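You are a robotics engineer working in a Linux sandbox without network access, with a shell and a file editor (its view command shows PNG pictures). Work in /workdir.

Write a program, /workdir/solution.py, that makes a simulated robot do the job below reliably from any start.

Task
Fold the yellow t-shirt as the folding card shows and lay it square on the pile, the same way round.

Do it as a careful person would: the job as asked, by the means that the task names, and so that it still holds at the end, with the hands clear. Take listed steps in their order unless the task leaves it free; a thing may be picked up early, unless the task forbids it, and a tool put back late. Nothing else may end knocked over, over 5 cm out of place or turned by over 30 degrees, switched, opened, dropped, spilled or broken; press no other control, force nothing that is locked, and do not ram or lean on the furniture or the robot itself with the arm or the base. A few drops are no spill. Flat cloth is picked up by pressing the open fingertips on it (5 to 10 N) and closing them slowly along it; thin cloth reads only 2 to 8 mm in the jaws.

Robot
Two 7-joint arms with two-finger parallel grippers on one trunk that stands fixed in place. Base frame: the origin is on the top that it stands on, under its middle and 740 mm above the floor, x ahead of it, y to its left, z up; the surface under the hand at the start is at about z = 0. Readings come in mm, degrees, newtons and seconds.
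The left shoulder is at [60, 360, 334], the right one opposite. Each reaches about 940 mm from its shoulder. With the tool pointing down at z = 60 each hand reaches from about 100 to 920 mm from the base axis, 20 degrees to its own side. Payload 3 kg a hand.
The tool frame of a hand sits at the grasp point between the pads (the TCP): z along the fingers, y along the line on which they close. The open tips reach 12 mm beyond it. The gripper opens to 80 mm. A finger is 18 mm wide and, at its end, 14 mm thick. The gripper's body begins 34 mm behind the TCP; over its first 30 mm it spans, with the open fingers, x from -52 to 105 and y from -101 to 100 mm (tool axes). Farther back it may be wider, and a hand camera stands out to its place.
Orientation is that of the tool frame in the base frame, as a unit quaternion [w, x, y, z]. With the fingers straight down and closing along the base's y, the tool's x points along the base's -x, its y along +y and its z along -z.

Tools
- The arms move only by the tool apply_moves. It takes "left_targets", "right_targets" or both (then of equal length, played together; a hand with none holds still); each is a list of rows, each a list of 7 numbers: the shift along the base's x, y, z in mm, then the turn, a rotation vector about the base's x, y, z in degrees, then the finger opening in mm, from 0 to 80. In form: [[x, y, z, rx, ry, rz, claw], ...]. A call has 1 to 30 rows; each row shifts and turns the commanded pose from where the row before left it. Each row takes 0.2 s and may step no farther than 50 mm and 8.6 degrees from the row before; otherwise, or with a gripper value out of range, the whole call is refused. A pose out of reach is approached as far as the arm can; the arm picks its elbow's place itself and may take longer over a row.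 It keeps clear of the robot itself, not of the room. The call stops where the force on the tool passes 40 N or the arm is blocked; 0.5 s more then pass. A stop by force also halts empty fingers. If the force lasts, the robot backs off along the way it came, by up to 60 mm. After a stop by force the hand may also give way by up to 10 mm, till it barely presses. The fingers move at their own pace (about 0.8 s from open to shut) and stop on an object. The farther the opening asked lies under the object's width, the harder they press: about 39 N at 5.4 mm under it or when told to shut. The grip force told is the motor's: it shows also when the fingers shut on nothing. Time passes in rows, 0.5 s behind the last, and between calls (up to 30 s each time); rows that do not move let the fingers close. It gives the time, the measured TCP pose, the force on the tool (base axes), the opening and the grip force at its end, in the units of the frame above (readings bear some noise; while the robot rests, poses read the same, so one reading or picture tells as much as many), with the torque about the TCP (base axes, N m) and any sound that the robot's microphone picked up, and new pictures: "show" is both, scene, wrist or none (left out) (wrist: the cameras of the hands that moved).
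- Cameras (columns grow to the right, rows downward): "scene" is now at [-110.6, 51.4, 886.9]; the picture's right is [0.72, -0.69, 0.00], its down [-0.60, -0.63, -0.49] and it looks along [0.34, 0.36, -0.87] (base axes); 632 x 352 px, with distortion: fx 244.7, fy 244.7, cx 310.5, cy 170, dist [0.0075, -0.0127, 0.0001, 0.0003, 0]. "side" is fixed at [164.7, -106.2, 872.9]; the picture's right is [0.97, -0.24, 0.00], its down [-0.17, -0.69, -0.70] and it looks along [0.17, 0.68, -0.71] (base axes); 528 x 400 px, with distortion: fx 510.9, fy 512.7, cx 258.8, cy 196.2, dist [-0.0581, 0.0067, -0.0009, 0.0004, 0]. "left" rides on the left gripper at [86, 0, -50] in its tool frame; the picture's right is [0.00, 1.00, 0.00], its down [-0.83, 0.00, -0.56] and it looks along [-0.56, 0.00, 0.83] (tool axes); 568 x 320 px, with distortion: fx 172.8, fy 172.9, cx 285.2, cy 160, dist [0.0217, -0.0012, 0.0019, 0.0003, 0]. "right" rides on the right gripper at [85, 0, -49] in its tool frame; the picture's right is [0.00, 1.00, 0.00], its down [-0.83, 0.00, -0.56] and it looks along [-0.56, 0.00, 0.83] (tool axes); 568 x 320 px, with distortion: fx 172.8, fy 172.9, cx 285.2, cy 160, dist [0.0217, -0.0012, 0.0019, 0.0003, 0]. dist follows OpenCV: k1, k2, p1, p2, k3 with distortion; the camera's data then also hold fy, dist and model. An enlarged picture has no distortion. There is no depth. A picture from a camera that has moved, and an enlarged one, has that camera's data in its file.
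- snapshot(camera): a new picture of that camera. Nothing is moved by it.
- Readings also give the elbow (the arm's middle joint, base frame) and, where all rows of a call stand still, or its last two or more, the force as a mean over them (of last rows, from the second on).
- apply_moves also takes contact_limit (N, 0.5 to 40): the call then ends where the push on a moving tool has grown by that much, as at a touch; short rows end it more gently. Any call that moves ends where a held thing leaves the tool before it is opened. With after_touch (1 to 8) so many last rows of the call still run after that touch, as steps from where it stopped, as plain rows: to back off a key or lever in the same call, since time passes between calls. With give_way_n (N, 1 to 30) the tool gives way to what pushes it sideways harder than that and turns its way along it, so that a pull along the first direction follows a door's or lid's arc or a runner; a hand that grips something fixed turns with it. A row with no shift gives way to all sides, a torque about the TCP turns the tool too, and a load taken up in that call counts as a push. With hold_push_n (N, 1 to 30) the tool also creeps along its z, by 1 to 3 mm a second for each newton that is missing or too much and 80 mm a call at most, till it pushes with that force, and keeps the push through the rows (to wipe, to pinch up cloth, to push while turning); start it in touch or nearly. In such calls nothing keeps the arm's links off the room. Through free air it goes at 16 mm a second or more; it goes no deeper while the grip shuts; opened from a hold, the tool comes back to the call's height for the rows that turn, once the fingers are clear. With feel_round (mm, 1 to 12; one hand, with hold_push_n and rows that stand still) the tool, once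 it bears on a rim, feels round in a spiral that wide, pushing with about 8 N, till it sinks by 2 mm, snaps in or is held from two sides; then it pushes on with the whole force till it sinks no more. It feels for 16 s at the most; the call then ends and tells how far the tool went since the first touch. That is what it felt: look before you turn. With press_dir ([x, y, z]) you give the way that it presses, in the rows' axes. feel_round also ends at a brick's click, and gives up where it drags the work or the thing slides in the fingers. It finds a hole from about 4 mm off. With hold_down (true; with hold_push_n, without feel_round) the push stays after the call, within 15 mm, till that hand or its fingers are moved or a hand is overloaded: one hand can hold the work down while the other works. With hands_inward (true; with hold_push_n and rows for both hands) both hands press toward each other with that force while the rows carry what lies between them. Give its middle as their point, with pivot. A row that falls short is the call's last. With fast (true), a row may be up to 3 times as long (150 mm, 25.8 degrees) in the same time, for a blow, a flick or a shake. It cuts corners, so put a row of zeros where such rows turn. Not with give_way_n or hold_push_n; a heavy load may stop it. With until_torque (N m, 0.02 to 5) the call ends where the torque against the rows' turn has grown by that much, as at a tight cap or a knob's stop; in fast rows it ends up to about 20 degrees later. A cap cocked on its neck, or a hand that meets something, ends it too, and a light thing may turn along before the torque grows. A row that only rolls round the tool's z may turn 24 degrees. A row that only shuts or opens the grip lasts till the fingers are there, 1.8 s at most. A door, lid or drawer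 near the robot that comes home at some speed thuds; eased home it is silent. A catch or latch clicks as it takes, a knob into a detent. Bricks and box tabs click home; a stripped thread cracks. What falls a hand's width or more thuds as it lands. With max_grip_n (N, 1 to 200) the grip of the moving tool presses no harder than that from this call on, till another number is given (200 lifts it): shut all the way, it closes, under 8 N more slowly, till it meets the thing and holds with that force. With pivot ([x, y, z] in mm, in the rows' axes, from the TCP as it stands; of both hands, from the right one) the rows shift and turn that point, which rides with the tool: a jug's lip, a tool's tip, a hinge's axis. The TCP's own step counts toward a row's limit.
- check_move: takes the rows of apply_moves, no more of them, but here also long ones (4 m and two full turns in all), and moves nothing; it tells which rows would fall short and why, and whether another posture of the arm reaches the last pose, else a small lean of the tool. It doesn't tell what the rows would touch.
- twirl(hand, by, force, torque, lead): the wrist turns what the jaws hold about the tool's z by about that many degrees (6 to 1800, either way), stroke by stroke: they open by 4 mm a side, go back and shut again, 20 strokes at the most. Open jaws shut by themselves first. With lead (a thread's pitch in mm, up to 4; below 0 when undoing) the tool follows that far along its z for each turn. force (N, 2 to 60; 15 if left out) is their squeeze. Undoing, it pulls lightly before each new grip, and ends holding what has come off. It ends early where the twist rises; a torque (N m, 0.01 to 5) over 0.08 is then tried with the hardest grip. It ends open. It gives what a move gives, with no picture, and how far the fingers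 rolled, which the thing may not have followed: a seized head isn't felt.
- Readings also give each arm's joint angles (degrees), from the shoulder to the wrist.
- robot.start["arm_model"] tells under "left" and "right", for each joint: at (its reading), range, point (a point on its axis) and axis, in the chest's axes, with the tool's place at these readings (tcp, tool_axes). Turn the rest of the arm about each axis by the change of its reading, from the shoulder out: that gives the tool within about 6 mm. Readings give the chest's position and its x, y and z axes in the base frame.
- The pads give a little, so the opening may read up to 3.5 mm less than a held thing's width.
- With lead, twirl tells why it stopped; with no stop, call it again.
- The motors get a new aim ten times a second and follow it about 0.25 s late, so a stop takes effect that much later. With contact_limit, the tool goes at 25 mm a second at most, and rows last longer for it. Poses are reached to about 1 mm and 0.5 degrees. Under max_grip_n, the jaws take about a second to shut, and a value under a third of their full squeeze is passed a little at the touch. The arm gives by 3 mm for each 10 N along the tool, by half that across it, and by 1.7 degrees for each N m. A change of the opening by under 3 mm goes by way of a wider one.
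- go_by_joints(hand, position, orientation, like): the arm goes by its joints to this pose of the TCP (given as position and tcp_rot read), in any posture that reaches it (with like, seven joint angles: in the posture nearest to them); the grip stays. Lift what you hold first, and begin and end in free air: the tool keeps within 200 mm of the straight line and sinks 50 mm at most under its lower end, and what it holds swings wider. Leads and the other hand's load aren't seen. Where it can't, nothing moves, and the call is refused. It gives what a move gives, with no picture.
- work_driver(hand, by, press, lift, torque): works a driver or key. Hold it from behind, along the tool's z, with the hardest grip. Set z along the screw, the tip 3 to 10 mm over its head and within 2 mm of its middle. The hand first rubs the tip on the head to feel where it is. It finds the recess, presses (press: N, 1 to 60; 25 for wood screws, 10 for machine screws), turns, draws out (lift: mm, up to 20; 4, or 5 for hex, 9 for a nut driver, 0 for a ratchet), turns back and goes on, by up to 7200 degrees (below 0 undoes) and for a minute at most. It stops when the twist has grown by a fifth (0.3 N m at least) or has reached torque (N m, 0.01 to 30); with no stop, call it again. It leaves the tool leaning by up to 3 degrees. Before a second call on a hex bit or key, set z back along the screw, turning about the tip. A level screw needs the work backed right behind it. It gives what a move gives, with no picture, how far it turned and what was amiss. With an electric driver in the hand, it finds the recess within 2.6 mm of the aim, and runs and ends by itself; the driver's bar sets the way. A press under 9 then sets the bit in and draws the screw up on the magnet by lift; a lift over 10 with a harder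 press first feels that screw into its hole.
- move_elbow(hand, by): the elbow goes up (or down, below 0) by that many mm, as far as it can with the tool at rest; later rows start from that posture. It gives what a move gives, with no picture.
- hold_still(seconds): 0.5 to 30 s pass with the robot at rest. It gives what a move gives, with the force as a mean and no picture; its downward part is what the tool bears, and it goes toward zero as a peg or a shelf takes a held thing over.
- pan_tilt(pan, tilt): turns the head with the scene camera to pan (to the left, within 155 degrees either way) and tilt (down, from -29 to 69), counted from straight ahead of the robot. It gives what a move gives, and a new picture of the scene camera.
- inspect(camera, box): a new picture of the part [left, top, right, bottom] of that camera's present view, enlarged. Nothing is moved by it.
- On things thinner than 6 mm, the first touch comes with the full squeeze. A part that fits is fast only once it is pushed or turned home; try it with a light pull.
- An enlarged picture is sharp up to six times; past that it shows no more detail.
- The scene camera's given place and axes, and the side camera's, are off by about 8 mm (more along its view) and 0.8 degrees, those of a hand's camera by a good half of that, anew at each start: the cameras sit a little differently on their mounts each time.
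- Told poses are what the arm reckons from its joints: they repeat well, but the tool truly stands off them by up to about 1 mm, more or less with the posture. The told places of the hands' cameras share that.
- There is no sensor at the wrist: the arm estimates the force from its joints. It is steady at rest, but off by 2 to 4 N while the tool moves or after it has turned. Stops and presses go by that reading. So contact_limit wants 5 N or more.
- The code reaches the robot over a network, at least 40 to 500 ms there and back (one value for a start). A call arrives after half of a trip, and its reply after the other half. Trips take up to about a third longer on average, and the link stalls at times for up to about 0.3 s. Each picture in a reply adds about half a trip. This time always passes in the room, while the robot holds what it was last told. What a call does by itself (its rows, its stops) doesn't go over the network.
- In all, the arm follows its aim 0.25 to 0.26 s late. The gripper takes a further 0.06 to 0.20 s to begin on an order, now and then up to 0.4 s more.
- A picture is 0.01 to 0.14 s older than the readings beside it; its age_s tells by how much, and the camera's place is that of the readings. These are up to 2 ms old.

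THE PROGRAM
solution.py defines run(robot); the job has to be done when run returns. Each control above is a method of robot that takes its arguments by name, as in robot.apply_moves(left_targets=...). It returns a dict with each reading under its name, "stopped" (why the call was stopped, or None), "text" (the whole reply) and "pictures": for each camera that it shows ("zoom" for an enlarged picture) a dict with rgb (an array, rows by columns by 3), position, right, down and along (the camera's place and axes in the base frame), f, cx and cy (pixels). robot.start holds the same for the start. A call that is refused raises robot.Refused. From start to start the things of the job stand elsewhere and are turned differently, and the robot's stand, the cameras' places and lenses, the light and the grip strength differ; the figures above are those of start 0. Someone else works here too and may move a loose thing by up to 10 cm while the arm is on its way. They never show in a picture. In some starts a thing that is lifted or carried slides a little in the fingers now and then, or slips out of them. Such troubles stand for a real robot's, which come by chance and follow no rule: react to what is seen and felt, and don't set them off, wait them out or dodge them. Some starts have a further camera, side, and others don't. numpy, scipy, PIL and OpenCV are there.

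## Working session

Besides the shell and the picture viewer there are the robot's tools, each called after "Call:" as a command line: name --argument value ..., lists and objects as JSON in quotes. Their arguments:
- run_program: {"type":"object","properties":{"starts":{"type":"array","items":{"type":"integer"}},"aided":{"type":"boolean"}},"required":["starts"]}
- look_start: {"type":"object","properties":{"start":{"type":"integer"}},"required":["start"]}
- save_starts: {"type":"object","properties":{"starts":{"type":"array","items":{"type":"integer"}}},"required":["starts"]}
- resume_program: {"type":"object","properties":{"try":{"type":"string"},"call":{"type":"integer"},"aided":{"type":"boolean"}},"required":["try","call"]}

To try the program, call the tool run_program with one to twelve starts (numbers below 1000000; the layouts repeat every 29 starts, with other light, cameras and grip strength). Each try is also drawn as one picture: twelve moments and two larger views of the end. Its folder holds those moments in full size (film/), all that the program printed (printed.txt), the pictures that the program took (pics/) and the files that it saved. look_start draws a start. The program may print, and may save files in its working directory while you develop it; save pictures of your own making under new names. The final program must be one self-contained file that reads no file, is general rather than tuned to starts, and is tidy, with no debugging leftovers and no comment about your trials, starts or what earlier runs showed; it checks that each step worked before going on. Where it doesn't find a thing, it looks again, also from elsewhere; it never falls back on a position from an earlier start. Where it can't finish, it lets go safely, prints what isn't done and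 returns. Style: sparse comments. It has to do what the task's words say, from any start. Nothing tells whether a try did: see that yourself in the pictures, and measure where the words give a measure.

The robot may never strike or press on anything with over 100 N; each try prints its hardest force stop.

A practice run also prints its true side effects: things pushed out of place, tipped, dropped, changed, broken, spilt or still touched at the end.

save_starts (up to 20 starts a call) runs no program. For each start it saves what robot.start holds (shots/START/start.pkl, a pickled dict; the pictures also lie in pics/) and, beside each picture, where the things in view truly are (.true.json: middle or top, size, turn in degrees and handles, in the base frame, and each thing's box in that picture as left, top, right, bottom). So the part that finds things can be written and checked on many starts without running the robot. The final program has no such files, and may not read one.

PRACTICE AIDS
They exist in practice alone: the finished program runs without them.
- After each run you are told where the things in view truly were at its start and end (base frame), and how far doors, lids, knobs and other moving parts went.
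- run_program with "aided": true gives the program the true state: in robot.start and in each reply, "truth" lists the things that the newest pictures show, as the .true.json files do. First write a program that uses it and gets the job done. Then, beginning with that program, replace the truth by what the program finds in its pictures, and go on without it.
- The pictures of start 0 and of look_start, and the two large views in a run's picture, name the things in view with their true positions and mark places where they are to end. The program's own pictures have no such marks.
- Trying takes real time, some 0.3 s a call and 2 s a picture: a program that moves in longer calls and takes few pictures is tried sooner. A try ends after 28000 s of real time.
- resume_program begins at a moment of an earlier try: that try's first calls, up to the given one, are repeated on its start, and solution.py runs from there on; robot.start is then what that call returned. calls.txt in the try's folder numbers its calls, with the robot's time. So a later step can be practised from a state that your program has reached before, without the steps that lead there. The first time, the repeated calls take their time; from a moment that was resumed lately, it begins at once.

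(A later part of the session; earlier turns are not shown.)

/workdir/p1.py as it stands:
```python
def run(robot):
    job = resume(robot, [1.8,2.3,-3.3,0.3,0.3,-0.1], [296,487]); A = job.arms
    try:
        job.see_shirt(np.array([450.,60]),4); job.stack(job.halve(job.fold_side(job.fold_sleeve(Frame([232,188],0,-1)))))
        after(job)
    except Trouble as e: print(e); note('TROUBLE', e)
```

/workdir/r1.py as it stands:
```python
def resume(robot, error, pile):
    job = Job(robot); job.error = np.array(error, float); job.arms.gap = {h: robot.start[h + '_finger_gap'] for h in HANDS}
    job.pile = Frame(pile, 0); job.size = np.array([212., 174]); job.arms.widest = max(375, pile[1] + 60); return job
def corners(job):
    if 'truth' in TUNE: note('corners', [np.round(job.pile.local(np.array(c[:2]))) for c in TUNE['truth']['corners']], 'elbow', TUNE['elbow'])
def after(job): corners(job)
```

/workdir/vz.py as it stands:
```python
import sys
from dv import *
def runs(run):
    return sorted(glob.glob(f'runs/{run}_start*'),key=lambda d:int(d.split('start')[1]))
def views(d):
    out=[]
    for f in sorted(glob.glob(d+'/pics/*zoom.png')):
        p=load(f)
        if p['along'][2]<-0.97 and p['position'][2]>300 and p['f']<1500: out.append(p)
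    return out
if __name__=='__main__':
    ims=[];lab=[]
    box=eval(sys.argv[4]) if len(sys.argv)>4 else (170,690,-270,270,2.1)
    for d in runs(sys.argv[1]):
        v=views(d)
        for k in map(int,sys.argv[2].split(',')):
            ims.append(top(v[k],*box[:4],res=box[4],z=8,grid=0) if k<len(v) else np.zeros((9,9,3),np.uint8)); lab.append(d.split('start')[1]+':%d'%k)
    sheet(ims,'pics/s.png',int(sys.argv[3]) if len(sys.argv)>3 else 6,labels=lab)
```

```bash
cd /workdir && ls && wc -l src/* && cat mk.sh rs.py && cat src/a_geom.py src/b_plan.py
```

```text
dv.py
e1.py
e10.py
e11.py
e12.py
e13.py
e14.py
e15.py
e16.py
e17.py
e18.py
e2.py
e3.py
e4.py
e5.py
e6.py
e7.py
e8.py
e9.py
ed.py
ids.py
k1.py
k2.py
kin.py
l2.sh
l3.sh
lay.py
lg.sh
lib0.py
lib1.py
lib2.py
lib3.py
lib4.py
lib5.py
m2.py
mk.sh
mkids.py
mock.py
o1.py
o2.py
o3.py
o4.py
off.py
p1.py
pics
r1.py
rs.py
runs
sh.py
shots
solution.py
src
st.py
start0
summ.py
t1.py
t2.py
ve.py
vs.py
vv.py
vz.py
x1.py
x2.py
  157 src/a_geom.py
  128 src/b_plan.py
  122 src/c_arms.py
  129 src/d_see.py
   14 src/dev.py
  180 src/e_job.py
  730 total
cat src/a_geom.py src/b_plan.py src/c_arms.py src/d_see.py src/e_job.py src/dev.py $@ > solution.py
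# usage: rs.py RUNDIR 'code'  -> builds a resume probe
import sys,re,os
L=open(f'runs/{sys.argv[1]}/log.txt').read()
e=re.search(r'mount \[(.*?)\]',L)[1].split(); p=re.search(r'pile \[(.*?)\]',L)[1].split()
open('p1.py','w').write(f"def run(robot):\n    job = resume(robot, [{','.join(e)}], [{','.join(p)}]); A = job.arms\n    try:\n        "+sys.argv[2].replace('\n','\n        ')+"\n        after(job)\n    except Trouble as e: print(e); note('TROUBLE', e)\n")
os.system('sh mk.sh r1.py p1.py')
"""Fold the yellow t-shirt as on the card and lay it on the pile. Units: mm, degrees, newtons."""
from contextlib import suppress

import cv2
import numpy as np
from scipy.ndimage import gaussian_filter, map_coordinates
from scipy.optimize import least_squares
from scipy.spatial.transform import Rotation

LEFT, RIGHT = HANDS = ('left', 'right')
SIDE = {LEFT: 1, RIGHT: -1}
SHOULDER = {h: np.array([60.0, 360.0 * SIDE[h], 334.0]) for h in HANDS}
GIVE = .3  # mm that an arm gives for each newton along the tool


class Trouble(Exception):
    """A step did not work."""


class Stopped(Trouble):
    """The robot ended a move early."""


# ---------------------------------------------------------------- geometry

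def heading(angle):
    return np.array([np.cos(np.radians(angle)), np.sin(np.radians(angle))])


def bearing(v):
    return np.degrees(np.arctan2(v[1], v[0]))


def unit(v):
    return v / np.linalg.norm(v)


def nearest(angle, near, period):
    return angle + period * np.round((near - angle) / period)


def turn(vector):
    return Rotation.from_rotvec(vector, degrees=True).as_matrix()


class Frame:
    """Axes on the table: u from the hem to the collar, v to its left (side 1) or right (side -1)."""

    def __init__(self, origin, angle, side=1):
        self.origin, self.angle, self.side = np.array(origin, float), angle, side
        self.u, self.v = heading(angle), side * heading(angle + 90)

    def at(self, u, v):
        return self.origin + u * self.u + v * self.v

    def local(self, points):
        return (points - self.origin) @ self.u, (points - self.origin) @ self.v

    def moved(self, u, v, by=0.0):
        return Frame(self.at(u, v), self.angle + by, self.side)


def pose(xy, z, yaw, lean=(0, 0)):
    """Tool pose with the fingers down; they point towards `lean` by as many degrees as it is long."""
    return np.array([xy[0], xy[1], z], float), turn([lean[1], -lean[0], 0]) @ turn([0, 0, yaw]) @ np.diag([-1.0, 1, -1])


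def yaw_of(axes):
    return bearing(axes[:, 1]) - 90


def eased(hand, xy, z, yaw, lean=(0, 0), about=None):
    """The same, leaning just enough to keep the wrist within reach and clear of both shoulders.

    A pinch that closes along `about` leans as little as it can, and only so that both fingers stay level."""
    out, other = unit(xy - SHOULDER[hand][:2]), SHOULDER[hand] * [1, -1, 1]
    way = out if about is None else heading(nearest(bearing(about) + 90, bearing(out), 180))
    lean = np.array(lean, float)
    for _ in range(25):
        place, axes = pose(xy, z, yaw, lean)
        reach = place - 207 * axes[:, 2] - SHOULDER[hand]
        wrist = np.linalg.norm(reach + 88 * unit(np.cross(np.cross([0, 0, 1], reach), axes[:, 2])))
        if not (232 if about is None else 208) <= wrist <= 708:
            lean += 2 * way * np.sign(wrist - 470)
        elif about is None and np.linalg.norm(reach + SHOULDER[hand] - other) < 255:
            lean += 2 * unit(other[:2] - xy)
        else:
            break
    return place, axes


def steps(start, legs, length, angle=8.0):
    """Cuts the legs ({hand: pose}) into rows that the hands play together."""
    rows, now = {h: [] for h in start}, dict(start)
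    for leg in legs:
        moves = {h: np.r_[leg[h][0] - now[h][0],
                          Rotation.from_matrix(leg[h][1] @ now[h][1].T).as_rotvec(degrees=True)] for h in rows}
        n = max(int(np.ceil(max(np.linalg.norm(m[:3]) / length, np.linalg.norm(m[3:]) / angle, 1))) for m in moves.values())
        for h in rows:
            rows[h] += [moves[h] / n] * n
        now = leg
    return rows


# ---------------------------------------------------------------- arm model

LINKS = np.array([[0, 0, 0], [0, 0, 0], [0, 0, 316], [82.5, 0, 0], [-82.5, 0, 384], [0, 0, 0], [-88, 0, 107]])
LOWEST, HIGHEST = np.array([[-164, -99, -164, 6, -164, -33, -209], [164, 99, 164, 174, 164, 179, 119]])


def chain(hand, joints):
    """Tool place, tool axes, joint places and joint axes."""
    place, axes, points, hinges = SHOULDER[hand], np.eye(3), [], []
    for i, angle in enumerate(np.radians(joints)):
        place = place + axes @ LINKS[i]
        sign = 1 if i % 2 else -SIDE[hand]
        c, s = np.cos(angle), sign * np.sin(angle)
        points.append(place)
        hinges.append(axes[:, 1] if i % 2 else sign * axes[:, 2])
        axes = axes @ ([[c, 0, s], [0, 1, 0], [-s, 0, c]] if i % 2 else [[c, -s, 0], [s, c, 0], [0, 0, 1]])
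    return place + 100 * axes[:, 2], axes, np.array(points), np.array(hinges)


def follow(hand, joints, goal, rounds=2, free=np.ones(7)):
    """The least change of the joints that reaches the goal, which is how the arm itself moves."""
    for _ in range(rounds):
        place, axes, points, hinges = chain(hand, joints)
        error = np.r_[(goal[0] - place) / 300, Rotation.from_matrix(goal[1] @ axes.T).as_rotvec()]
        jacobian = np.vstack([np.cross(hinges, place - points).T / 300, hinges.T]) * free
        change = jacobian.T @ np.linalg.solve(jacobian @ jacobian.T + 1e-3 * np.eye(6), error)
        joints = joints + np.degrees(change) / max(1, 2 * np.abs(change).max())
    return joints


def posture(hand, goal, swing=0.0):
    """Joints for a pose, with the third joint at `swing`."""
    azimuth = bearing(goal[0] - SHOULDER[hand])
    roll = nearest((yaw_of(goal[1]) - azimuth) * SIDE[hand], -45, 360)
    guess = np.array([-azimuth * SIDE[hand] - swing, 0, swing, 120, 0, 60, roll])
    return follow(hand, guess, goal, 14, np.array([1, 1, 0, 1, 1, 1, 1]))


def best_swing(hand, legs, widest):
    """Cost and swing that best keep the elbow off the trunk and inside `widest`, and the joints off their ends."""
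    place, axes = legs[-1][hand]
    legs = [{hand: leg[hand]} for leg in legs] + [{hand: eased(hand, place[:2], max(place[2], 200), yaw_of(axes))}] * (len(legs) > 1)

    def cost(swing):
        goal, joints, worst = legs[0][hand], posture(hand, legs[0][hand], swing), 0.0
        for row in [np.zeros(6)] + steps(legs[0], legs[1:], 60, 20)[hand]:
            goal = goal[0] + row[:3], turn(row[3:]) @ goal[1]
            joints = follow(hand, joints, goal)
            elbow = chain(hand, joints)[2][3]
            worst = max(worst, elbow[1] - widest, 200 - np.linalg.norm(elbow[:2] - [-100, 0]),
                        12 * (3 - min((joints - LOWEST).min(), (HIGHEST - joints).min())))
        return worst + abs(swing) / 5
    return min((cost(swing), swing) for swing in range(-60, 61, 15))


# ---------------------------------------------------------------- plans

class Pinch:
    """A place to pinch: `edge` lies on the rim of the cloth and `out` points away from the cloth there.

    The hand leans so that the outer finger gets under the rim while the inner one stands on the cloth."""

    def __init__(self, hand, edge, out, yaw, depth=34, spare=4, height=16, lean=3, push=8):
        self.hand, self.edge, self.out, self.depth, self.height, self.push = hand, edge, out, depth, height, push
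        self.gap, self.lean, self.yaw = depth + spare, -lean * out, nearest(bearing(out) - 90, yaw, 180)

    @property
    def spot(self):
        return self.edge - self.depth * self.out

    def above(self, z, aside):
        xy = self.spot + self.out * self.gap / 2 + [0, aside * SIDE[self.hand]]
        return eased(self.hand, xy, z, self.yaw, self.lean)

    def down(self, inward=0.0):
        xy = self.spot + self.out * self.gap / 2 * (1 - inward)
        return eased(self.hand, xy, self.height, self.yaw, self.lean, about=self.out)


def approach(pinches):
    legs = [{p.hand: p.above(z, aside) for p in pinches} for z, aside in ((200, 40 * (len(pinches) - 1)), (65, 0))]
    return legs + [{p.hand: p.down(inward) for p in pinches} for inward in (0, 1)]


def flip_legs(shirt, lane, hem, sleeve):
    """Lifts one side of the shirt, lays the shirt down on its other face along `lane` and tucks that side back in."""
    (u0, u1), (v0, v1) = shirt.local(np.array([hem.spot, sleeve.spot]))
    span, rise = np.hypot(u1 - u0, v1 - v0) - 1, v1 - v0
    short = 214 - v1

    def leg(frame, places, lean=0):
        return {p.hand: eased(p.hand, frame.at(u, v), z, p.yaw + frame.angle - shirt.angle, lean * frame.v)
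                for p, (u, v, z) in zip((hem, sleeve), places)}

    def hanging(share, v, z, lean, tilt):
        frame = Frame(shirt.at(200, 0) * (1 - share) + lane.at(200, 0) * share,
                      shirt.angle + share * (lane.angle - shirt.angle), shirt.side).moved(-200, 0)
        drop = rise * (1 - tilt)
        return leg(frame, [(u1 - np.sqrt(span ** 2 - drop ** 2), v, z - drop), (u1, v, z)], lean)

    def tucking(va, za, vb, zb):
        length = min(u1 - u0, np.sqrt(span ** 2 - (va - vb) ** 2 - (za - zb) ** 2))
        return leg(lane.moved(u1, -105, 5 * lane.side), [(u0 - u1, va, za), (u0 - u1 + length, vb, zb)])

    return [hanging(.1, 160, 115, 0, .35), hanging(.45, 135, 260, 10, .7), hanging(.85, 195, 375, 25, .7),
            hanging(1, 270, 425, 30, .55), hanging(1, 220, 410, 30, .4), hanging(1, 80, 335 - short, 23, .4),
            hanging(1, -105, 175 - short, 11, .4), tucking(0, 57, 0, 165 - short),
            tucking(35, 50, 60 - short / 2, 105 - short / 2), tucking(73, 26, 121 - short, 32)]


def fold_legs(pinches, goals, heights, leans):
    """Carries each pinch in a low arch to its goal, with the fingers trailing."""
    legs = []
    for s in (.1, .25, .4, .5, .6, .75, .88, 1):
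        legs.append({})
        for p, goal, height, lean in zip(pinches, goals, heights, leans):
            way = goal - p.spot
            z = 18 + (height - 18) * s + .7 * np.linalg.norm(way) * min(s, 1 - s)
            legs[-1][p.hand] = eased(p.hand, p.spot + s * way, z, p.yaw, -unit(way) * lean * np.clip((s - .15) / .6, 0, 1))
    return legs


def halving_legs(strip, pinches):
    """Lifts the collar end, which draws the hem after it, and rolls it back over the hem."""
    start = np.mean([strip.local(p.spot)[0] for p in pinches])
    arch = [(start, 60, 0), (start, 235, 0), (start - 55, 215, .2), (start - 105, 140, .5), (220, 88, .8), (155, 64, 1), (90, 50, 1), (38, 45, 1)]
    arch = TUNE['arch'](start) if 'arch' in TUNE else arch  # dbg
    return [{p.hand: eased(p.hand, p.spot + (u - start) * strip.u + 0 * share * strip.v, z, p.yaw,
                           share * (15 * strip.u - 7 * SIDE[p.hand] * strip.v * (len(pinches) - 1))) for p in pinches} for u, z, share in arch]


def sliding_legs(start, goal, by, yaw, spots, floor):
    def leg(share, z):
        frame = Frame(start.origin + share * (goal.origin - start.origin), start.angle + share * by)
        return {h: eased(h, frame.at(u, 0), z, yaw + share * by) if z > 150 else pose(frame.at(u, 0), z, yaw + share * by) for h, u in spots.items()}
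    return [leg(0, z) for z in (200, floor + 70)] + [leg(share, floor + 24) for share in np.linspace(0, 1, 7)]


def flipping_lane(shirt):
    """Where the shirt is turned over: about where it lies, but within the reach of both arms."""
    x, y = shirt.at(230, 0)
    if y > 370:
        return Frame([x - 18, y + 10], 87, shirt.side).moved(-225, 0)
    if shirt.side > 0:
        return Frame([x + 28, y - 20], 3, shirt.side).moved(-225, 0)
    levels = [0, 100, 200, 300]
    middle = [x + np.interp(y, levels, [28, 28, 35, 46]), y + np.interp(y, levels, [10, -10, -20, -45])]
    return Frame(middle, 2, shirt.side).moved(-225, 0)


def pulling_way(pile):
    """The direction in which the bundle is drawn on to the pile: from the front right, but clear of the left arm's base."""
    for angle in np.arange(np.clip(pile.angle + 140, 0, np.interp(pile.origin[0], [270, 420], [132, 112])), 90, -2):
        if np.linalg.norm(pile.origin + 85 * heading(angle) - SHOULDER[LEFT][:2]) > 225 or pile.origin[1] > SHOULDER[LEFT][1]:
            return heading(angle)
    return heading(90)


def rim_along(frame, size, way):
    """Distance from the middle of a box to its rim in that direction."""
    return np.min(size / 2 / np.maximum(np.abs([way @ frame.u, way @ frame.v]), 1e-6))


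def leading_pinch(bundle, size, angle):
    """Pinch through all layers at the rim that leads, `angle` from the collar's direction."""
    angle -= np.interp(angle, [100, 120], [10, 4.5])
    way = heading(bundle.angle + angle)
    corner = np.clip((angle - 112) / 25, 0, 1)
    out = heading(bundle.angle + 90 + corner * (angle - 90))
    depth = 48 + 2 * corner
    spot = bundle.origin + way * (rim_along(bundle, size, way) - depth / (way @ out))
    return Pinch(LEFT, spot + depth * out, out, bundle.angle, depth, spare=8, height=22, lean=9, push=12)


def drawing_legs(bundle, pile, size, pinch, way):
    """Draws the bundle over the edge of the pile, with its leading part lifted."""
    goal = pile.at(*bundle.local(pinch.spot))
    goal, yaw = goal + np.interp(way @ pile.u, [-.7, -.3], [22, 17]) * heading(bearing(way) - 5), pinch.yaw + nearest(pile.angle - bundle.angle, 0, 360)
    rim = pile.origin - way * rim_along(pile, size, way)
    stations = [(pinch.spot + 10 * way, 70), (rim + 10 * way, 130), (goal - 115 * way, 145), (goal - 40 * way, 110), (goal, 72)]
    return [{LEFT: eased(LEFT, xy, z, yaw if i else pinch.yaw)} for i, (xy, z) in enumerate(stations)]
```

```bash
cd /workdir && cat src/c_arms.py src/e_job.py src/dev.py r1.py
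```

```text
# ---------------------------------------------------------------- moving

class Arms:
    def __init__(self, robot):
        self.robot, self.now = robot, robot.start
        self.gap = dict.fromkeys(HANDS, 80.0)
        self.widest = 375.0
        if LEFT not in robot.start['pictures']: robot.start['pictures'].update(robot.snapshot(camera=LEFT)['pictures'])  # dbg

    def pose(self, hand):
        return np.array(self.now[hand + '_position'], float), Rotation.from_quat(np.roll(self.now[hand + '_tcp_rot'], -1)).as_matrix()

    def holds(self, hand):
        return 1.3 < self.now[hand + '_finger_gap'] < 20

    def heed(self, reply):
        self.now = reply
        TUNE['elbow'] = max(TUNE.get('elbow', 0), reply['left_elbow'][1])  # dbg
        if reply['stopped'] or 'short by' in reply['text']:  # dbg
            note('!!', [l[:230] for l in self.now['text'].split('\n') if 'short' in l or 'stopped' in l], *[(self.now[h + '_position'], self.now[h + '_joint angles']) for h in HANDS])  # dbg
        if reply['stopped']:
            raise Stopped(reply['stopped'])

    def play(self, rows, **options):
        for first in range(0, len(next(iter(rows.values()))), 30):
            targets = {h + '_targets': [[float(x) for x in row] for row in r[first:first + 30]] for h, r in rows.items()}
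            self.heed(self.robot.apply_moves(**targets, **options))

    def move(self, legs, length=45.0, within=15):
        rows = steps({h: self.pose(h) for h in legs[0]}, legs, length)
        self.play({h: [[*row, self.gap[h]] for row in rows[h]] for h in rows})
        if any(np.linalg.norm(self.pose(h)[0] - legs[-1][h][0]) > within for h in rows):
            raise Trouble('a pose is out of reach')

    def grip(self, hands, gap, rows=2, **options):
        self.gap.update(dict.fromkeys(hands, gap))
        self.play({h: [[0] * 6 + [gap]] * rows for h in hands}, **options)

    def shift(self, hands, by, length=45.0):
        self.move([{h: (self.pose(h)[0] + by, self.pose(h)[1]) for h in hands}], length)

    def rise(self, hands, z=200, away=(0, 0)):
        """Up and upright, moving `away` and a little apart once the fingers are clear."""
        legs = [{}, {}]
        for h in hands:
            place, axes = self.pose(h)
            if place[2] < z - 10:
                aside = np.add(away, [0, 35 * SIDE[h] * (len(hands) - 1)])
                for leg, share, height in zip(legs, (.3, 1), (max(place[2], .6 * z), z)):
                    leg[h] = eased(h, place[:2] + share * aside, height, yaw_of(axes))
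        if legs[0]:
            self.move(legs, within=z / 2.5)

    def travel(self, hand, legs):
        """Goes to the first of the legs, in a posture that suits them all."""
        goal, swing = legs[0][hand], best_swing(hand, legs, self.widest)[1]
        over = eased(hand, goal[0][:2] + [40, 60 * SIDE[hand]], 380, yaw_of(goal[1]))
        for stations in ([goal], [over, goal]):
            try:
                for place, axes in stations:
                    self.heed(self.robot.go_by_joints(
                        hand=hand, position=place.tolist(), like=posture(hand, (place, axes), swing).tolist(),
                        orientation=np.roll(Rotation.from_matrix(axes).as_quat(), 1).tolist()))
                return
            except self.robot.Refused as e:
                note('!! refused', hand, e, place, self.now[hand + '_joint angles'])  # dbg
        raise Trouble(f'the {hand} arm finds no way')

    def park_right(self):
        place = pose([400, -430], 400, 0)
        if np.linalg.norm(self.pose(RIGHT)[0] - place[0]) > 30:
            self.travel(RIGHT, [{RIGHT: place}])

    def look(self, xy, yaw=0):
        """A picture from straight above the place."""
        self.rise(HANDS)
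        self.park_right()
        if self.gap[LEFT] < 60:
            self.grip([LEFT], 80)
        xy = np.array([np.clip(xy[0], 245, 480), xy[1]])
        self.travel(LEFT, [{LEFT: eased(LEFT, xy + 57 * heading(yaw), 400, yaw, -25 * heading(yaw))}])
        height, width = self.robot.start['pictures'][LEFT]['rgb'].shape[:2]
        box = [int(share * size) for share, size in zip((.27, .08, .73, .78), (width, height) * 2)]
        reply = self.robot.inspect(camera=LEFT, box=box)
        spy(reply)  # dbg
        return reply['pictures']['zoom']

    def press(self, pinches):
        """Lowers the open fingertips till the arm gives as much as their push should make it."""
        aim = {p.hand: p.height for p in pinches}
        for _ in range(6):
            lack = {p.hand: np.clip(GIVE * p.push + aim[p.hand] - self.pose(p.hand)[0][2], 0, 5) for p in pinches}
            if max(lack.values()) < .5:
                break
            aim = {h: aim[h] - lack[h] for h in aim}
            self.play({h: [[0, 0, -lack[h] / 2, 0, 0, 0, self.gap[h]]] * 2 for h in aim})
        if TUNE.get('press'): note('  press', _, [self.pose(h)[0][2] for h in aim], [self.pose(h)[0][2] - aim[h] for h in aim], [self.now[h + '_contact_force'][2] for h in aim])  # dbg

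    def pinch(self, pinches):
        """Presses the open fingertips on the cloth and shuts them along it, the inner one staying where it is."""
        for _ in range(3):
            self.gap.update({p.hand: p.gap for p in pinches})
            self.move(approach(pinches)[1:3])
            with suppress(Stopped):
                self.press(pinches)
            self.gap.update({p.hand: 0 for p in pinches})
            for _ in range(3):
                with suppress(Stopped):
                    gaps = [self.now[p.hand + '_finger_gap'] for p in pinches]
                    self.play({p.hand: [[*(-p.out * gap / 6), 0, 0, 0, 0, gap * left / 3] for left in (2, 1, 0)] + [[0] * 7, [0, 0, 8, 0, 0, 0, 0]]
                               for p, gap in zip(pinches, gaps)})
                    break
            note(' shut', [self.now[p.hand + '_finger_gap'] for p in pinches])  # dbg
            pinches = [p for p in pinches if not self.holds(p.hand)]
            if not pinches:
                return
            self.play({p.hand: [[*(p.out * p.gap / 4), 0, 0, 0, 0, p.gap * part] for part in (.5, 1)] for p in pinches})
            for p in pinches:
                p.depth, p.gap, p.push = p.depth + 3, min(p.gap + 7, 80), p.push + 2
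        raise Trouble('the fingers get no hold of the cloth')


# ---------------------------------------------------------------- the job

class Job:
    def __init__(self, robot):
        self.robot, self.arms = robot, Arms(robot)
        self.cloth = self.pile = self.size = self.picture = None
        self.error = np.zeros(6)

    def find(self, colour, z, area, guess):
        """Looks down at the guess, then further afield, and once more from right above what it finds."""
        for place in [guess] + [np.array([400.0, y]) for y in (0, 300, 550, -200) if y < self.arms.widest + 200]:
            for _ in range(3):
                self.picture = self.arms.look(place)
                found = patch(self.picture, self.error, colour, z)
                if found.area < area / 4:
                    break
                if np.linalg.norm(found.middle - place) < 60 and found.area > area:
                    return found
                place = found.middle
        raise Trouble('the shirt is not to be seen' if colour is yellow else 'the pile is not to be seen')

    def see_shirt(self, guess, z):
        self.cloth = self.find(yellow, z, 15e3, guess)
        return self.cloth

    def see_pile(self, guess):
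        self.pile, self.size = pile_frame(self.find(red, 35, 25e3, guess))
        self.arms.widest = max(375, self.pile.origin[1] + 60)
        note('pile', self.pile.origin, self.pile.angle, self.size)  # dbg

    def survey(self):
        def glimpse(colour, z, otherwise):
            best = max((patch(p, np.zeros(6), colour, z, 4) for p in self.robot.start['pictures'].values()), key=lambda p: p.area)
            return best.middle if best.area > 8e3 else otherwise
        self.arms.rise(HANDS, 370)
        middle = self.see_shirt(glimpse(yellow, 2, np.array([430.0, 100])), 3).middle
        first = self.picture
        self.error = mount_error([first, self.arms.look(middle + [20, -40], -180), self.arms.look(middle + [-40, 140])])
        self.cloth = patch(first, self.error, yellow, 3)
        self.see_pile(glimpse(red, 35, middle + [-130, 350]))

    def take(self, pinches, legs):
        for p in sorted(pinches, key=lambda p: p.hand):
            self.arms.travel(p.hand, approach(pinches) + legs)
        self.arms.pinch(pinches)

    def let_go(self, hands, gap, way):
        self.arms.grip(hands, gap)
        self.arms.shift(hands, way, 25)

    def flip(self):
        shirt = spread_frame(self.cloth)
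        (_, length), (_, span) = self.cloth.bounds(shirt)
        lane = flipping_lane(shirt)
        near, far = HANDS[::shirt.side]
        up = np.interp(np.linalg.norm(shirt.at(18, 150) - SHOULDER[near][:2]), [265, 285], [30, 18]) if abs(lane.angle) < 45 else 25
        side, = self.cloth.rim(shirt, [up + 10])[1]
        top, = self.cloth.rim(shirt, [.79 * span], across=False)[1]
        note('spread', shirt.origin, shirt.angle, length, span, side, top, self.cloth.area)  # dbg
        hem = Pinch(near, shirt.at(up, side), shirt.v, 0 if abs(lane.angle) < 45 else 180, lean=0, push=5)
        sleeve = Pinch(far, shirt.at(top, .79 * span), unit(shirt.u + .85 * shirt.v), 0)
        legs = flip_legs(shirt, lane, hem, sleeve)
        self.take([hem, sleeve], legs)
        self.arms.move(legs[:4], 35)
        self.arms.move(legs[4:], 25)
        self.let_go(HANDS, 50, [*(5 * lane.v), 70])
        self.arms.rise(HANDS, away=(30, 0))
        self.see_shirt(lane.at(225, 0), 4)
        return lane

    def fold_sleeve(self, lane):
        frame = half_frame(self.cloth, lane)
        u, v = frame.local(self.cloth.points)
        side, tip = np.median(self.cloth.rim(frame, [25, 120, 200])[1]), np.percentile(v[u > 270], 99.8)
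        note('half', frame.origin, frame.angle, u.max(), self.cloth.rim(frame, [25, 120, 220])[1], u[(u > 270) & (v > tip - 10)].mean(), tip, 'collar', np.mean(np.percentile(v[u > u.max() - 14], [0, 100])))  # dbg
        pinch = Pinch(HANDS[::frame.side][1], frame.at(u[(u > 270) & (v > tip - 10)].mean(), tip), frame.v, frame.angle, 32)
        goal = pinch.spot - 2 * (tip - pinch.depth - side + 3) * frame.v
        legs = fold_legs([pinch], [goal], [28], [15])
        legs.append({pinch.hand: eased(pinch.hand, goal - 45 * frame.v, 26, pinch.yaw, 15 * frame.v)})
        self.take([pinch], legs)
        self.arms.move(legs[:-1], 25)
        self.arms.grip([pinch.hand], 30)
        self.arms.move(legs[-1:], 14)
        self.arms.rise([pinch.hand])
        self.see_shirt(frame.at(225, 135), 6)
        return frame

    def fold_side(self, lane):
        cloth, frame = self.cloth, half_frame(self.cloth, lane)
        u, v = frame.local(cloth.points)
        side, root = cloth.rim(frame, [25, 355])[1]
        note('sleeve', side, cloth.rim(frame, [270, 300, 330, 355, 380])[1])  # dbg
        near, far = HANDS[::frame.side]
        pinches = [Pinch(near, frame.at(np.percentile(u[np.abs(v - side + 20) < 20], .3) + 18, side), frame.v, frame.angle + 180 * (abs(lane.angle) > 45), 32, lean=0, push=5),
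                   Pinch(far, frame.at(355, root), frame.v, frame.angle, 34, 6, 18)]
        creases = self.size[1] + np.array(TUNE.get('crease', [10, 10]))
        goals = [p.spot - 2 * (frame.local(p.spot)[1] - crease) * frame.v for p, crease in zip(pinches, creases)]
        legs = fold_legs(pinches, goals, (45, 50), (30, 30))
        self.take(pinches, legs)
        self.arms.move(legs, 25)
        self.let_go(HANDS, 70, [*(-20 * frame.v), 50])
        self.arms.rise(HANDS, away=(30, 0))
        self.see_shirt(frame.at(225, 90), 10)
        return frame.angle

    def slide(self, start, goal, spots, floor=0):
        """Turns and shifts the shirt with open fingertips pressed on it at `spots` ({hand: u})."""
        least, hands = nearest(goal.angle - start.angle, 0, 360), list(spots)
        azimuth = bearing((start.origin + goal.origin) / 2 - SHOULDER[LEFT][:2])
        plans = [sliding_legs(start, goal, 1.025 * by, nearest(start.angle, azimuth - 45 - by / 2, 90) + more, spots, floor)
                 for by in (least, least - np.copysign(360, least)) if abs(by) < 215 for more in (0, -90, 90)]
        legs = min(plans, key=lambda plan: best_swing(LEFT, plan, self.arms.widest)[0])
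        for hand in hands:
            self.arms.travel(hand, legs)
            self.arms.gap[hand] = 80
        self.arms.move(legs[1:3])
        self.arms.grip(hands, 80, 4, hold_push_n=9)
        rows = steps(legs[2], legs[3:], 14)
        self.arms.play({h: [[*row, 80] for row in rows[h]] for h in hands}, hold_push_n=9)
        self.arms.shift(hands, [0, 0, 50])

    def halve(self, angle):
        strip, size = box_frame(self.cloth, angle)
        note('strip', strip.origin, strip.angle, size, np.diff(self.cloth.rim(strip, [-200, -100, 0, 100, 170]), axis=0))  # dbg
        strip = strip.moved(-size[0] / 2, 0)
        if abs(strip.angle) < 35:
            aside = size[1] / 2 - TUNE.get('aside', 14)
            tops = self.cloth.rim(strip, [aside, -aside], across=False)[1]
            pinches = [Pinch(h, strip.at(top, aside * SIDE[h]), strip.u, strip.angle - 90 * SIDE[h], TUNE.get('deep', 42), 8, 18) for h, top in zip(HANDS, tops)]
        else:
            top, = self.cloth.rim(strip, [0], across=False)[1]
            pinches = [Pinch(LEFT, strip.at(top, 0), strip.u, strip.angle - 90, TUNE.get('one', 50), 8)]
        hands, legs = [p.hand for p in pinches], halving_legs(strip, pinches)
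        self.take(pinches, legs)
        self.arms.move(legs[:-1], 22)
        self.arms.grip(hands, 36)
        self.arms.move(legs[-1:], 14, 40)
        self.arms.rise(hands, away=60 * strip.u)
        self.see_shirt(strip.at(235, 0), 18)
        return strip.angle + 180

    def stack(self, angle):
        bundle, size = box_frame(self.cloth, angle)
        note('bundle', bundle.origin, bundle.angle, size, np.diff(self.cloth.bounds(bundle)).T)  # dbg
        self.see_pile(self.pile.origin)
        pile, way = self.pile, pulling_way(self.pile)
        ready = Frame(pile.origin - way * (2 * rim_along(pile, self.size, way) + 122), pile.angle)
        for _ in range(3):
            if abs(nearest(bundle.angle - ready.angle, 0, 360)) < 5 and np.linalg.norm(bundle.origin - ready.origin) < 30:
                break
            self.slide(bundle, ready, {LEFT: 0})
            bundle, size = box_frame(self.see_shirt(ready.origin, 18), ready.angle)
            note('ready', ready.local(bundle.origin), bundle.angle - ready.angle, size, np.diff(self.cloth.bounds(bundle)).T, 'alpha', bearing(way) - pile.angle)  # dbg
        pinch = leading_pinch(bundle, size, bearing(way) - pile.angle)
        legs = drawing_legs(bundle, pile, self.size, pinch, way)
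        self.take([pinch], legs)
        self.arms.move(legs, 18)
        place, axes = self.arms.pose(LEFT)
        self.arms.move([{LEFT: (np.r_[place[:2], 64], axes)}], 10)
        note('lower', self.arms.now['left_contact_force'])  # dbg
        self.arms.gap[LEFT] = 50
        self.arms.play({LEFT: [[*(pinch.out * 6), 0, 0, 0, 0, gap] for gap in (22, 36, 50)] + [[0] * 6 + [50]] * 2})
        self.arms.shift([LEFT], [0, 0, 40], 25)
        self.arms.rise([LEFT], away=(100, -60))
        placed, size = box_frame(self.see_shirt(pile.origin, 58), pile.angle)
        note('placed', pile.local(placed.origin), placed.angle - pile.angle, size, self.cloth.bounds(pile))  # dbg


def run(robot):
    job = Job(robot)
    setup(job)  # dbg
    try:
        job.survey()
        job.stack(job.halve(job.fold_side(job.fold_sleeve(job.flip()))))
        after(job)  # dbg
    except Trouble as trouble:
        print('Not done:', trouble)
        note('TROUBLE', trouble)  # dbg
TUNE = {}
def setup(job): pass
def after(job): pass
def _fmt(x):
    if isinstance(x, np.ndarray): x = x.tolist()
    if isinstance(x, (list, tuple)): return '[' + ' '.join(map(_fmt, x)) + ']'
    if isinstance(x, (float, np.floating)): return f'{x:.1f}' if abs(x) < 20 else f'{x:.0f}'
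    return str(x)
def note(*a):
    with open('log.txt', 'a') as f: print(*map(_fmt, a), file=f)
def spy(reply):
    for t in reply.get('truth', []):
        if t['name'] == 'yellow t-shirt': note('  top', t['top_z'])
        if t['name'] == 'yellow t-shirt' and t['top_z'] > 50 and t['lies_open'] < .4: TUNE['truth'] = t
def resume(robot, error, pile):
    job = Job(robot); job.error = np.array(error, float); job.arms.gap = {h: robot.start[h + '_finger_gap'] for h in HANDS}
    job.pile = Frame(pile, 0); job.size = np.array([212., 174]); job.arms.widest = max(375, pile[1] + 60); return job
def corners(job):
    if 'truth' in TUNE: note('corners', [np.round(job.pile.local(np.array(c[:2]))) for c in TUNE['truth']['corners']], 'elbow', TUNE['elbow'])
def after(job): corners(job)
```

```bash
cd /workdir && cat src/d_see.py; cat vs.py l3.sh ed.py
```

```text
# ---------------------------------------------------------------- seeing

def yellow(rgb):
    r, g, b = np.moveaxis(rgb.astype(float), -1, 0)
    return (r > 1.7 * b + 10) & (g > .55 * r) & (g > 1.45 * b) & (r > 40)


def red(rgb):
    r, g, b = np.moveaxis(rgb.astype(float), -1, 0)
    return (r > 1.7 * g + 5) & (r > 1.3 * b) & (g < 1.45 * b + 5) & (r > 35)


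class Camera:
    """The camera that took a picture, corrected by `error`: a shift and a turn in its own axes."""

    def __init__(self, picture, error):
        axes = np.transpose([picture[a] for a in ('right', 'down', 'along')])
        self.place, self.axes = picture['position'] + axes @ error[:3], axes @ turn(error[3:])
        self.f, self.centre = picture['f'], np.array([picture['cx'], picture['cy']])

    def pixels(self, points):
        rays = (points - self.place) @ self.axes
        return self.centre + self.f * rays[..., :2] / np.maximum(rays[..., 2:], 1e-3)

    def points(self, pixels, z):
        rays = np.c_[(pixels - self.centre) / self.f, np.ones(len(pixels))] @ self.axes.T
        return self.place + rays * (z - self.place[2]) / rays[:, 2:]


def largest(mask):
    """The outline of the largest blob of a mask, and that blob filled."""
    mask = cv2.morphologyEx(cv2.morphologyEx(mask.astype(np.uint8), cv2.MORPH_OPEN, np.ones((3, 3))), cv2.MORPH_CLOSE, np.ones((3, 3)))
    outline = max(cv2.findContours(mask, cv2.RETR_EXTERNAL, cv2.CHAIN_APPROX_NONE)[0], key=cv2.contourArea, default=np.zeros((1, 1, 2), np.int32))
    return outline[:, 0], cv2.drawContours(np.zeros_like(mask), [outline], -1, 1, -1)


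def mount_error(pictures):
    """How the camera sits on the hand, from pictures of the spread shirt: its outline must be the same in all."""
    outlines, masks = zip(*[largest(yellow(p['rgb'])) for p in pictures])
    outlines = [o[np.all((o > 3) & (o < np.array(m.shape[::-1]) - 4), axis=1)][::3] for o, m in zip(outlines, masks)]
    inside = gaussian_filter(cv2.distanceTransform(masks[0], cv2.DIST_L2, 5) - cv2.distanceTransform(1 - masks[0], cv2.DIST_L2, 5), 1.5)
    usual = np.array([4, 4, 5, .4, .4, .4])

    def misfit(x):
        points = np.vstack([Camera(p, x * usual).points(o, 3) for p, o in zip(pictures[1:], outlines[1:])])
        return np.r_[map_coordinates(inside, Camera(pictures[0], x * usual).pixels(points).T[::-1], order=1, output=float, mode='nearest') - .6, 2 * x]
    fit = least_squares(misfit, least_squares(misfit, np.zeros(6), loss='soft_l1').x, loss='cauchy')
    note('mount', fit.x * usual, np.percentile(np.abs(misfit(np.zeros(6))), [50, 90]), np.percentile(np.abs(fit.fun), [50, 90]))  # dbg
    return fit.x * usual if np.median(np.abs(fit.fun)) < 1 and np.abs(fit.x).max() < 5 else np.zeros(6)


def patch(picture, error, colour, z, cell=1.5):
    """The largest patch of that colour, seen on a level plane at height z, as a grid of points."""
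    xs, ys = np.meshgrid(np.arange(60, 860, cell), np.arange(-600, 1050, cell), indexing='ij')
    pixels = np.clip(Camera(picture, error).pixels(np.stack([xs, ys, np.full_like(xs, z)], -1)), -9, 9999).astype(np.float32)
    mask = largest(colour(cv2.remap(np.ascontiguousarray(picture['rgb']), pixels, None, cv2.INTER_LINEAR)))[1] > 0
    return Patch(np.stack([xs[mask], ys[mask]], 1), cell)


class Patch:
    def __init__(self, points, cell):
        self.points, self.area = points, len(points) * cell ** 2

    @property
    def middle(self):
        return self.points.mean(0)

    def rim(self, frame, places, across=True):
        """Lowest and highest v at each u of `places`, or lowest and highest u at each v."""
        along, other = frame.local(self.points)[::1 if across else -1]
        bands = [other[np.abs(along - place) < 5] for place in places]
        if min(map(len, bands)) == 0:
            raise Trouble('the shirt has not the shape that it should have')
        return np.array([np.percentile(band, [.3, 99.7]) for band in bands]).T

    def bounds(self, frame):
        return np.percentile(frame.local(self.points), [.2, 99.8], axis=1).T

    def squared(self, angle, side=1, spread=20):
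        """A frame about its middle, turned from `angle` so that the box around the patch is smallest."""
        frames = [Frame(self.middle, angle + by, side) for by in np.arange(-spread, spread + 1)]
        sample = Patch(self.points[::7], 1)
        return min(frames, key=lambda f: np.prod(np.diff(np.percentile(f.local(sample.points), [1.5, 98.5], axis=1), axis=0)))

    def aligned(self, frame, first, last, weights):
        """The frame turned along the side edges (weighted low v, high v), between two shares of the length."""
        for _ in range(2):
            places = np.interp(np.linspace(first, last, 14), [0, 1], self.bounds(frame)[0])
            line = np.dot(weights, self.rim(frame, places))
            slope = np.median([(line[j] - line[i]) / (places[j] - places[i]) for i in range(14) for j in range(i + 4, 14)])
            frame = frame.moved(0, 0, frame.side * np.degrees(np.arctan(slope)))
        return frame


def spread_frame(cloth):
    """Frame of the spread shirt, from the middle of its hem; v points to the side that the arms can lift best."""
    def hem_length(frame):
        u = frame.local(cloth.points)[0]
        return np.sum(u < np.percentile(u, .05) + 10)
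    frame = max((Frame(cloth.middle, angle, 1 if cloth.middle[1] < -50 else -1) for angle in range(-40, 41, 2)), key=hem_length)
    frame = cloth.aligned(frame, .06, .45, (.5, .5))
    start = cloth.bounds(frame)[0, 0]
    return frame.moved(start, cloth.rim(frame, start + np.arange(30, 200, 20)).mean())


def half_frame(cloth, lane):
    """Frame of the shirt with one side folded in, from the hem's end of that fold."""
    frame = cloth.aligned(lane, .09, .82, (1, 0))
    start = cloth.bounds(frame)[0, 0]
    return frame.moved(start, np.median(cloth.rim(frame, start + np.arange(40, 380, 20))[0]))


def box_frame(cloth, angle):
    """Frame about the middle of a folded shirt, and its length and width."""
    frame = cloth.aligned(cloth.squared(angle), .12, .8, (.5, .5))
    (start, end), _ = cloth.bounds(frame)
    low, high = np.median(cloth.rim(frame, np.linspace(start + 25, end - 45, 9)), axis=1)
    return frame.moved((start + end) / 2, (low + high) / 2), np.array([end - start, high - low])


def pile_frame(pile):
    """Frame of the top shirt of the pile, with u towards the end where the shoulders slope away from the collar."""
    def filled(frame):
        u = frame.local(pile.points)[0]
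        return np.sum(u > u.max() - 20)
    square = pile.squared(0, spread=45)
    return box_frame(pile, min((square.moved(0, 0, by) for by in (0, 90, 180, -90)), key=filled).angle)
import sys
from vz import *
# usage: vs.py RUN starts 'stage,stage' cols px ; stages: half strip bundle ready placed after (last look before that log line)
def yc(p,z):
    r_,g,b=np.moveaxis(p['rgb'].astype(float),-1,0); m=((r_>1.7*b+10)&(g>.55*r_)&(g>1.45*b)&(r_>40)).astype(np.uint8)
    n,l,st,ce=cv2.connectedComponentsWithStats(m); k=1+st[1:,4].argmax(); j,i=st[k,0]+st[k,2]/2,st[k,1]+st[k,3]/2
    ray=p['along']+p['right']*(j-p['cx'])/p['f']+p['down']*(i-p['cy'])/p['f']; return p['position']+ray*(z-p['position'][2])/ray[2]
Z=dict(sleeve=6,half=4,strip=10,bundle=18,ready=18,placed=58,after=58)
ims=[];lab=[];px=int(sys.argv[5])
for d in runs(sys.argv[1]):
    s=d.split('start')[1]
    if sys.argv[2]!='all' and s not in sys.argv[2].split(','): continue
    v=[load(f) for f in sorted(glob.glob(d+'/pics/*zoom.png'))]; at={}; k=-1
    for l in open(d+'/log.txt'):
        w=l.split()[0]
        if w in('top','look'): k+=1; t=l.split()[1]
        else: at[w]=(k,t if k>=0 else '')
    for st in sys.argv[3].split(','):
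        if st not in at: ims.append(np.zeros((9,9,3),np.uint8)); lab.append(''); continue
        p=v[at[st][0]]; z=Z.get(st,58); c=yc(p,z); hf=140 if st in('strip','bundle','ready') else 160
        if st in('strip','half','sleeve') and 'full' not in sys.argv: c=c+([130,0,0] if c[1]<380 else [0,130,0]); hf=120 if st=="strip" else 190
        elif st in('strip','half','sleeve'): hf=240
        ims.append(top(p,c[0]-hf,c[0]+hf,c[1]-hf,c[1]+hf,res=2*hf/px,z=z,grid=0)); lab.append(f'{s} {st} {at[st][1]}')
sheet(ims,'pics/s.png',int(sys.argv[4]),labels=lab)
for d in $(ls -d runs/$1_start* | sort -V); do echo "== ${d#*start} $(grep -v "${2:-TROUBLE}" $d/log.txt | sed 's/(the readings.*one//; s/the force on the tool passed its limit//' | cut -c1-${3:-200} | tr '\n' '|' | tr -s ' ' | sed 's/\.0\b//g; s/| /|/g')"; done
def sub(f,a,b):
    f=f if '.' in f else 'src/'+[x for x in ('a_geom','b_plan','c_arms','d_see','e_job','dev') if x.startswith(f)][0]+'.py'
    s=open(f).read(); assert a in s,(f,a); open(f,'w').write(s.replace(a,b,1))
def cut(f,a,b,new):
    f=f if '.' in f else 'src/'+[x for x in ('a_geom','b_plan','c_arms','d_see','e_job','dev') if x.startswith(f)][0]+'.py'
    s=open(f).read(); i=s.index(a); j=s.index(b,i+1) if b else len(s); open(f,'w').write(s[:i]+new+s[j:])
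```

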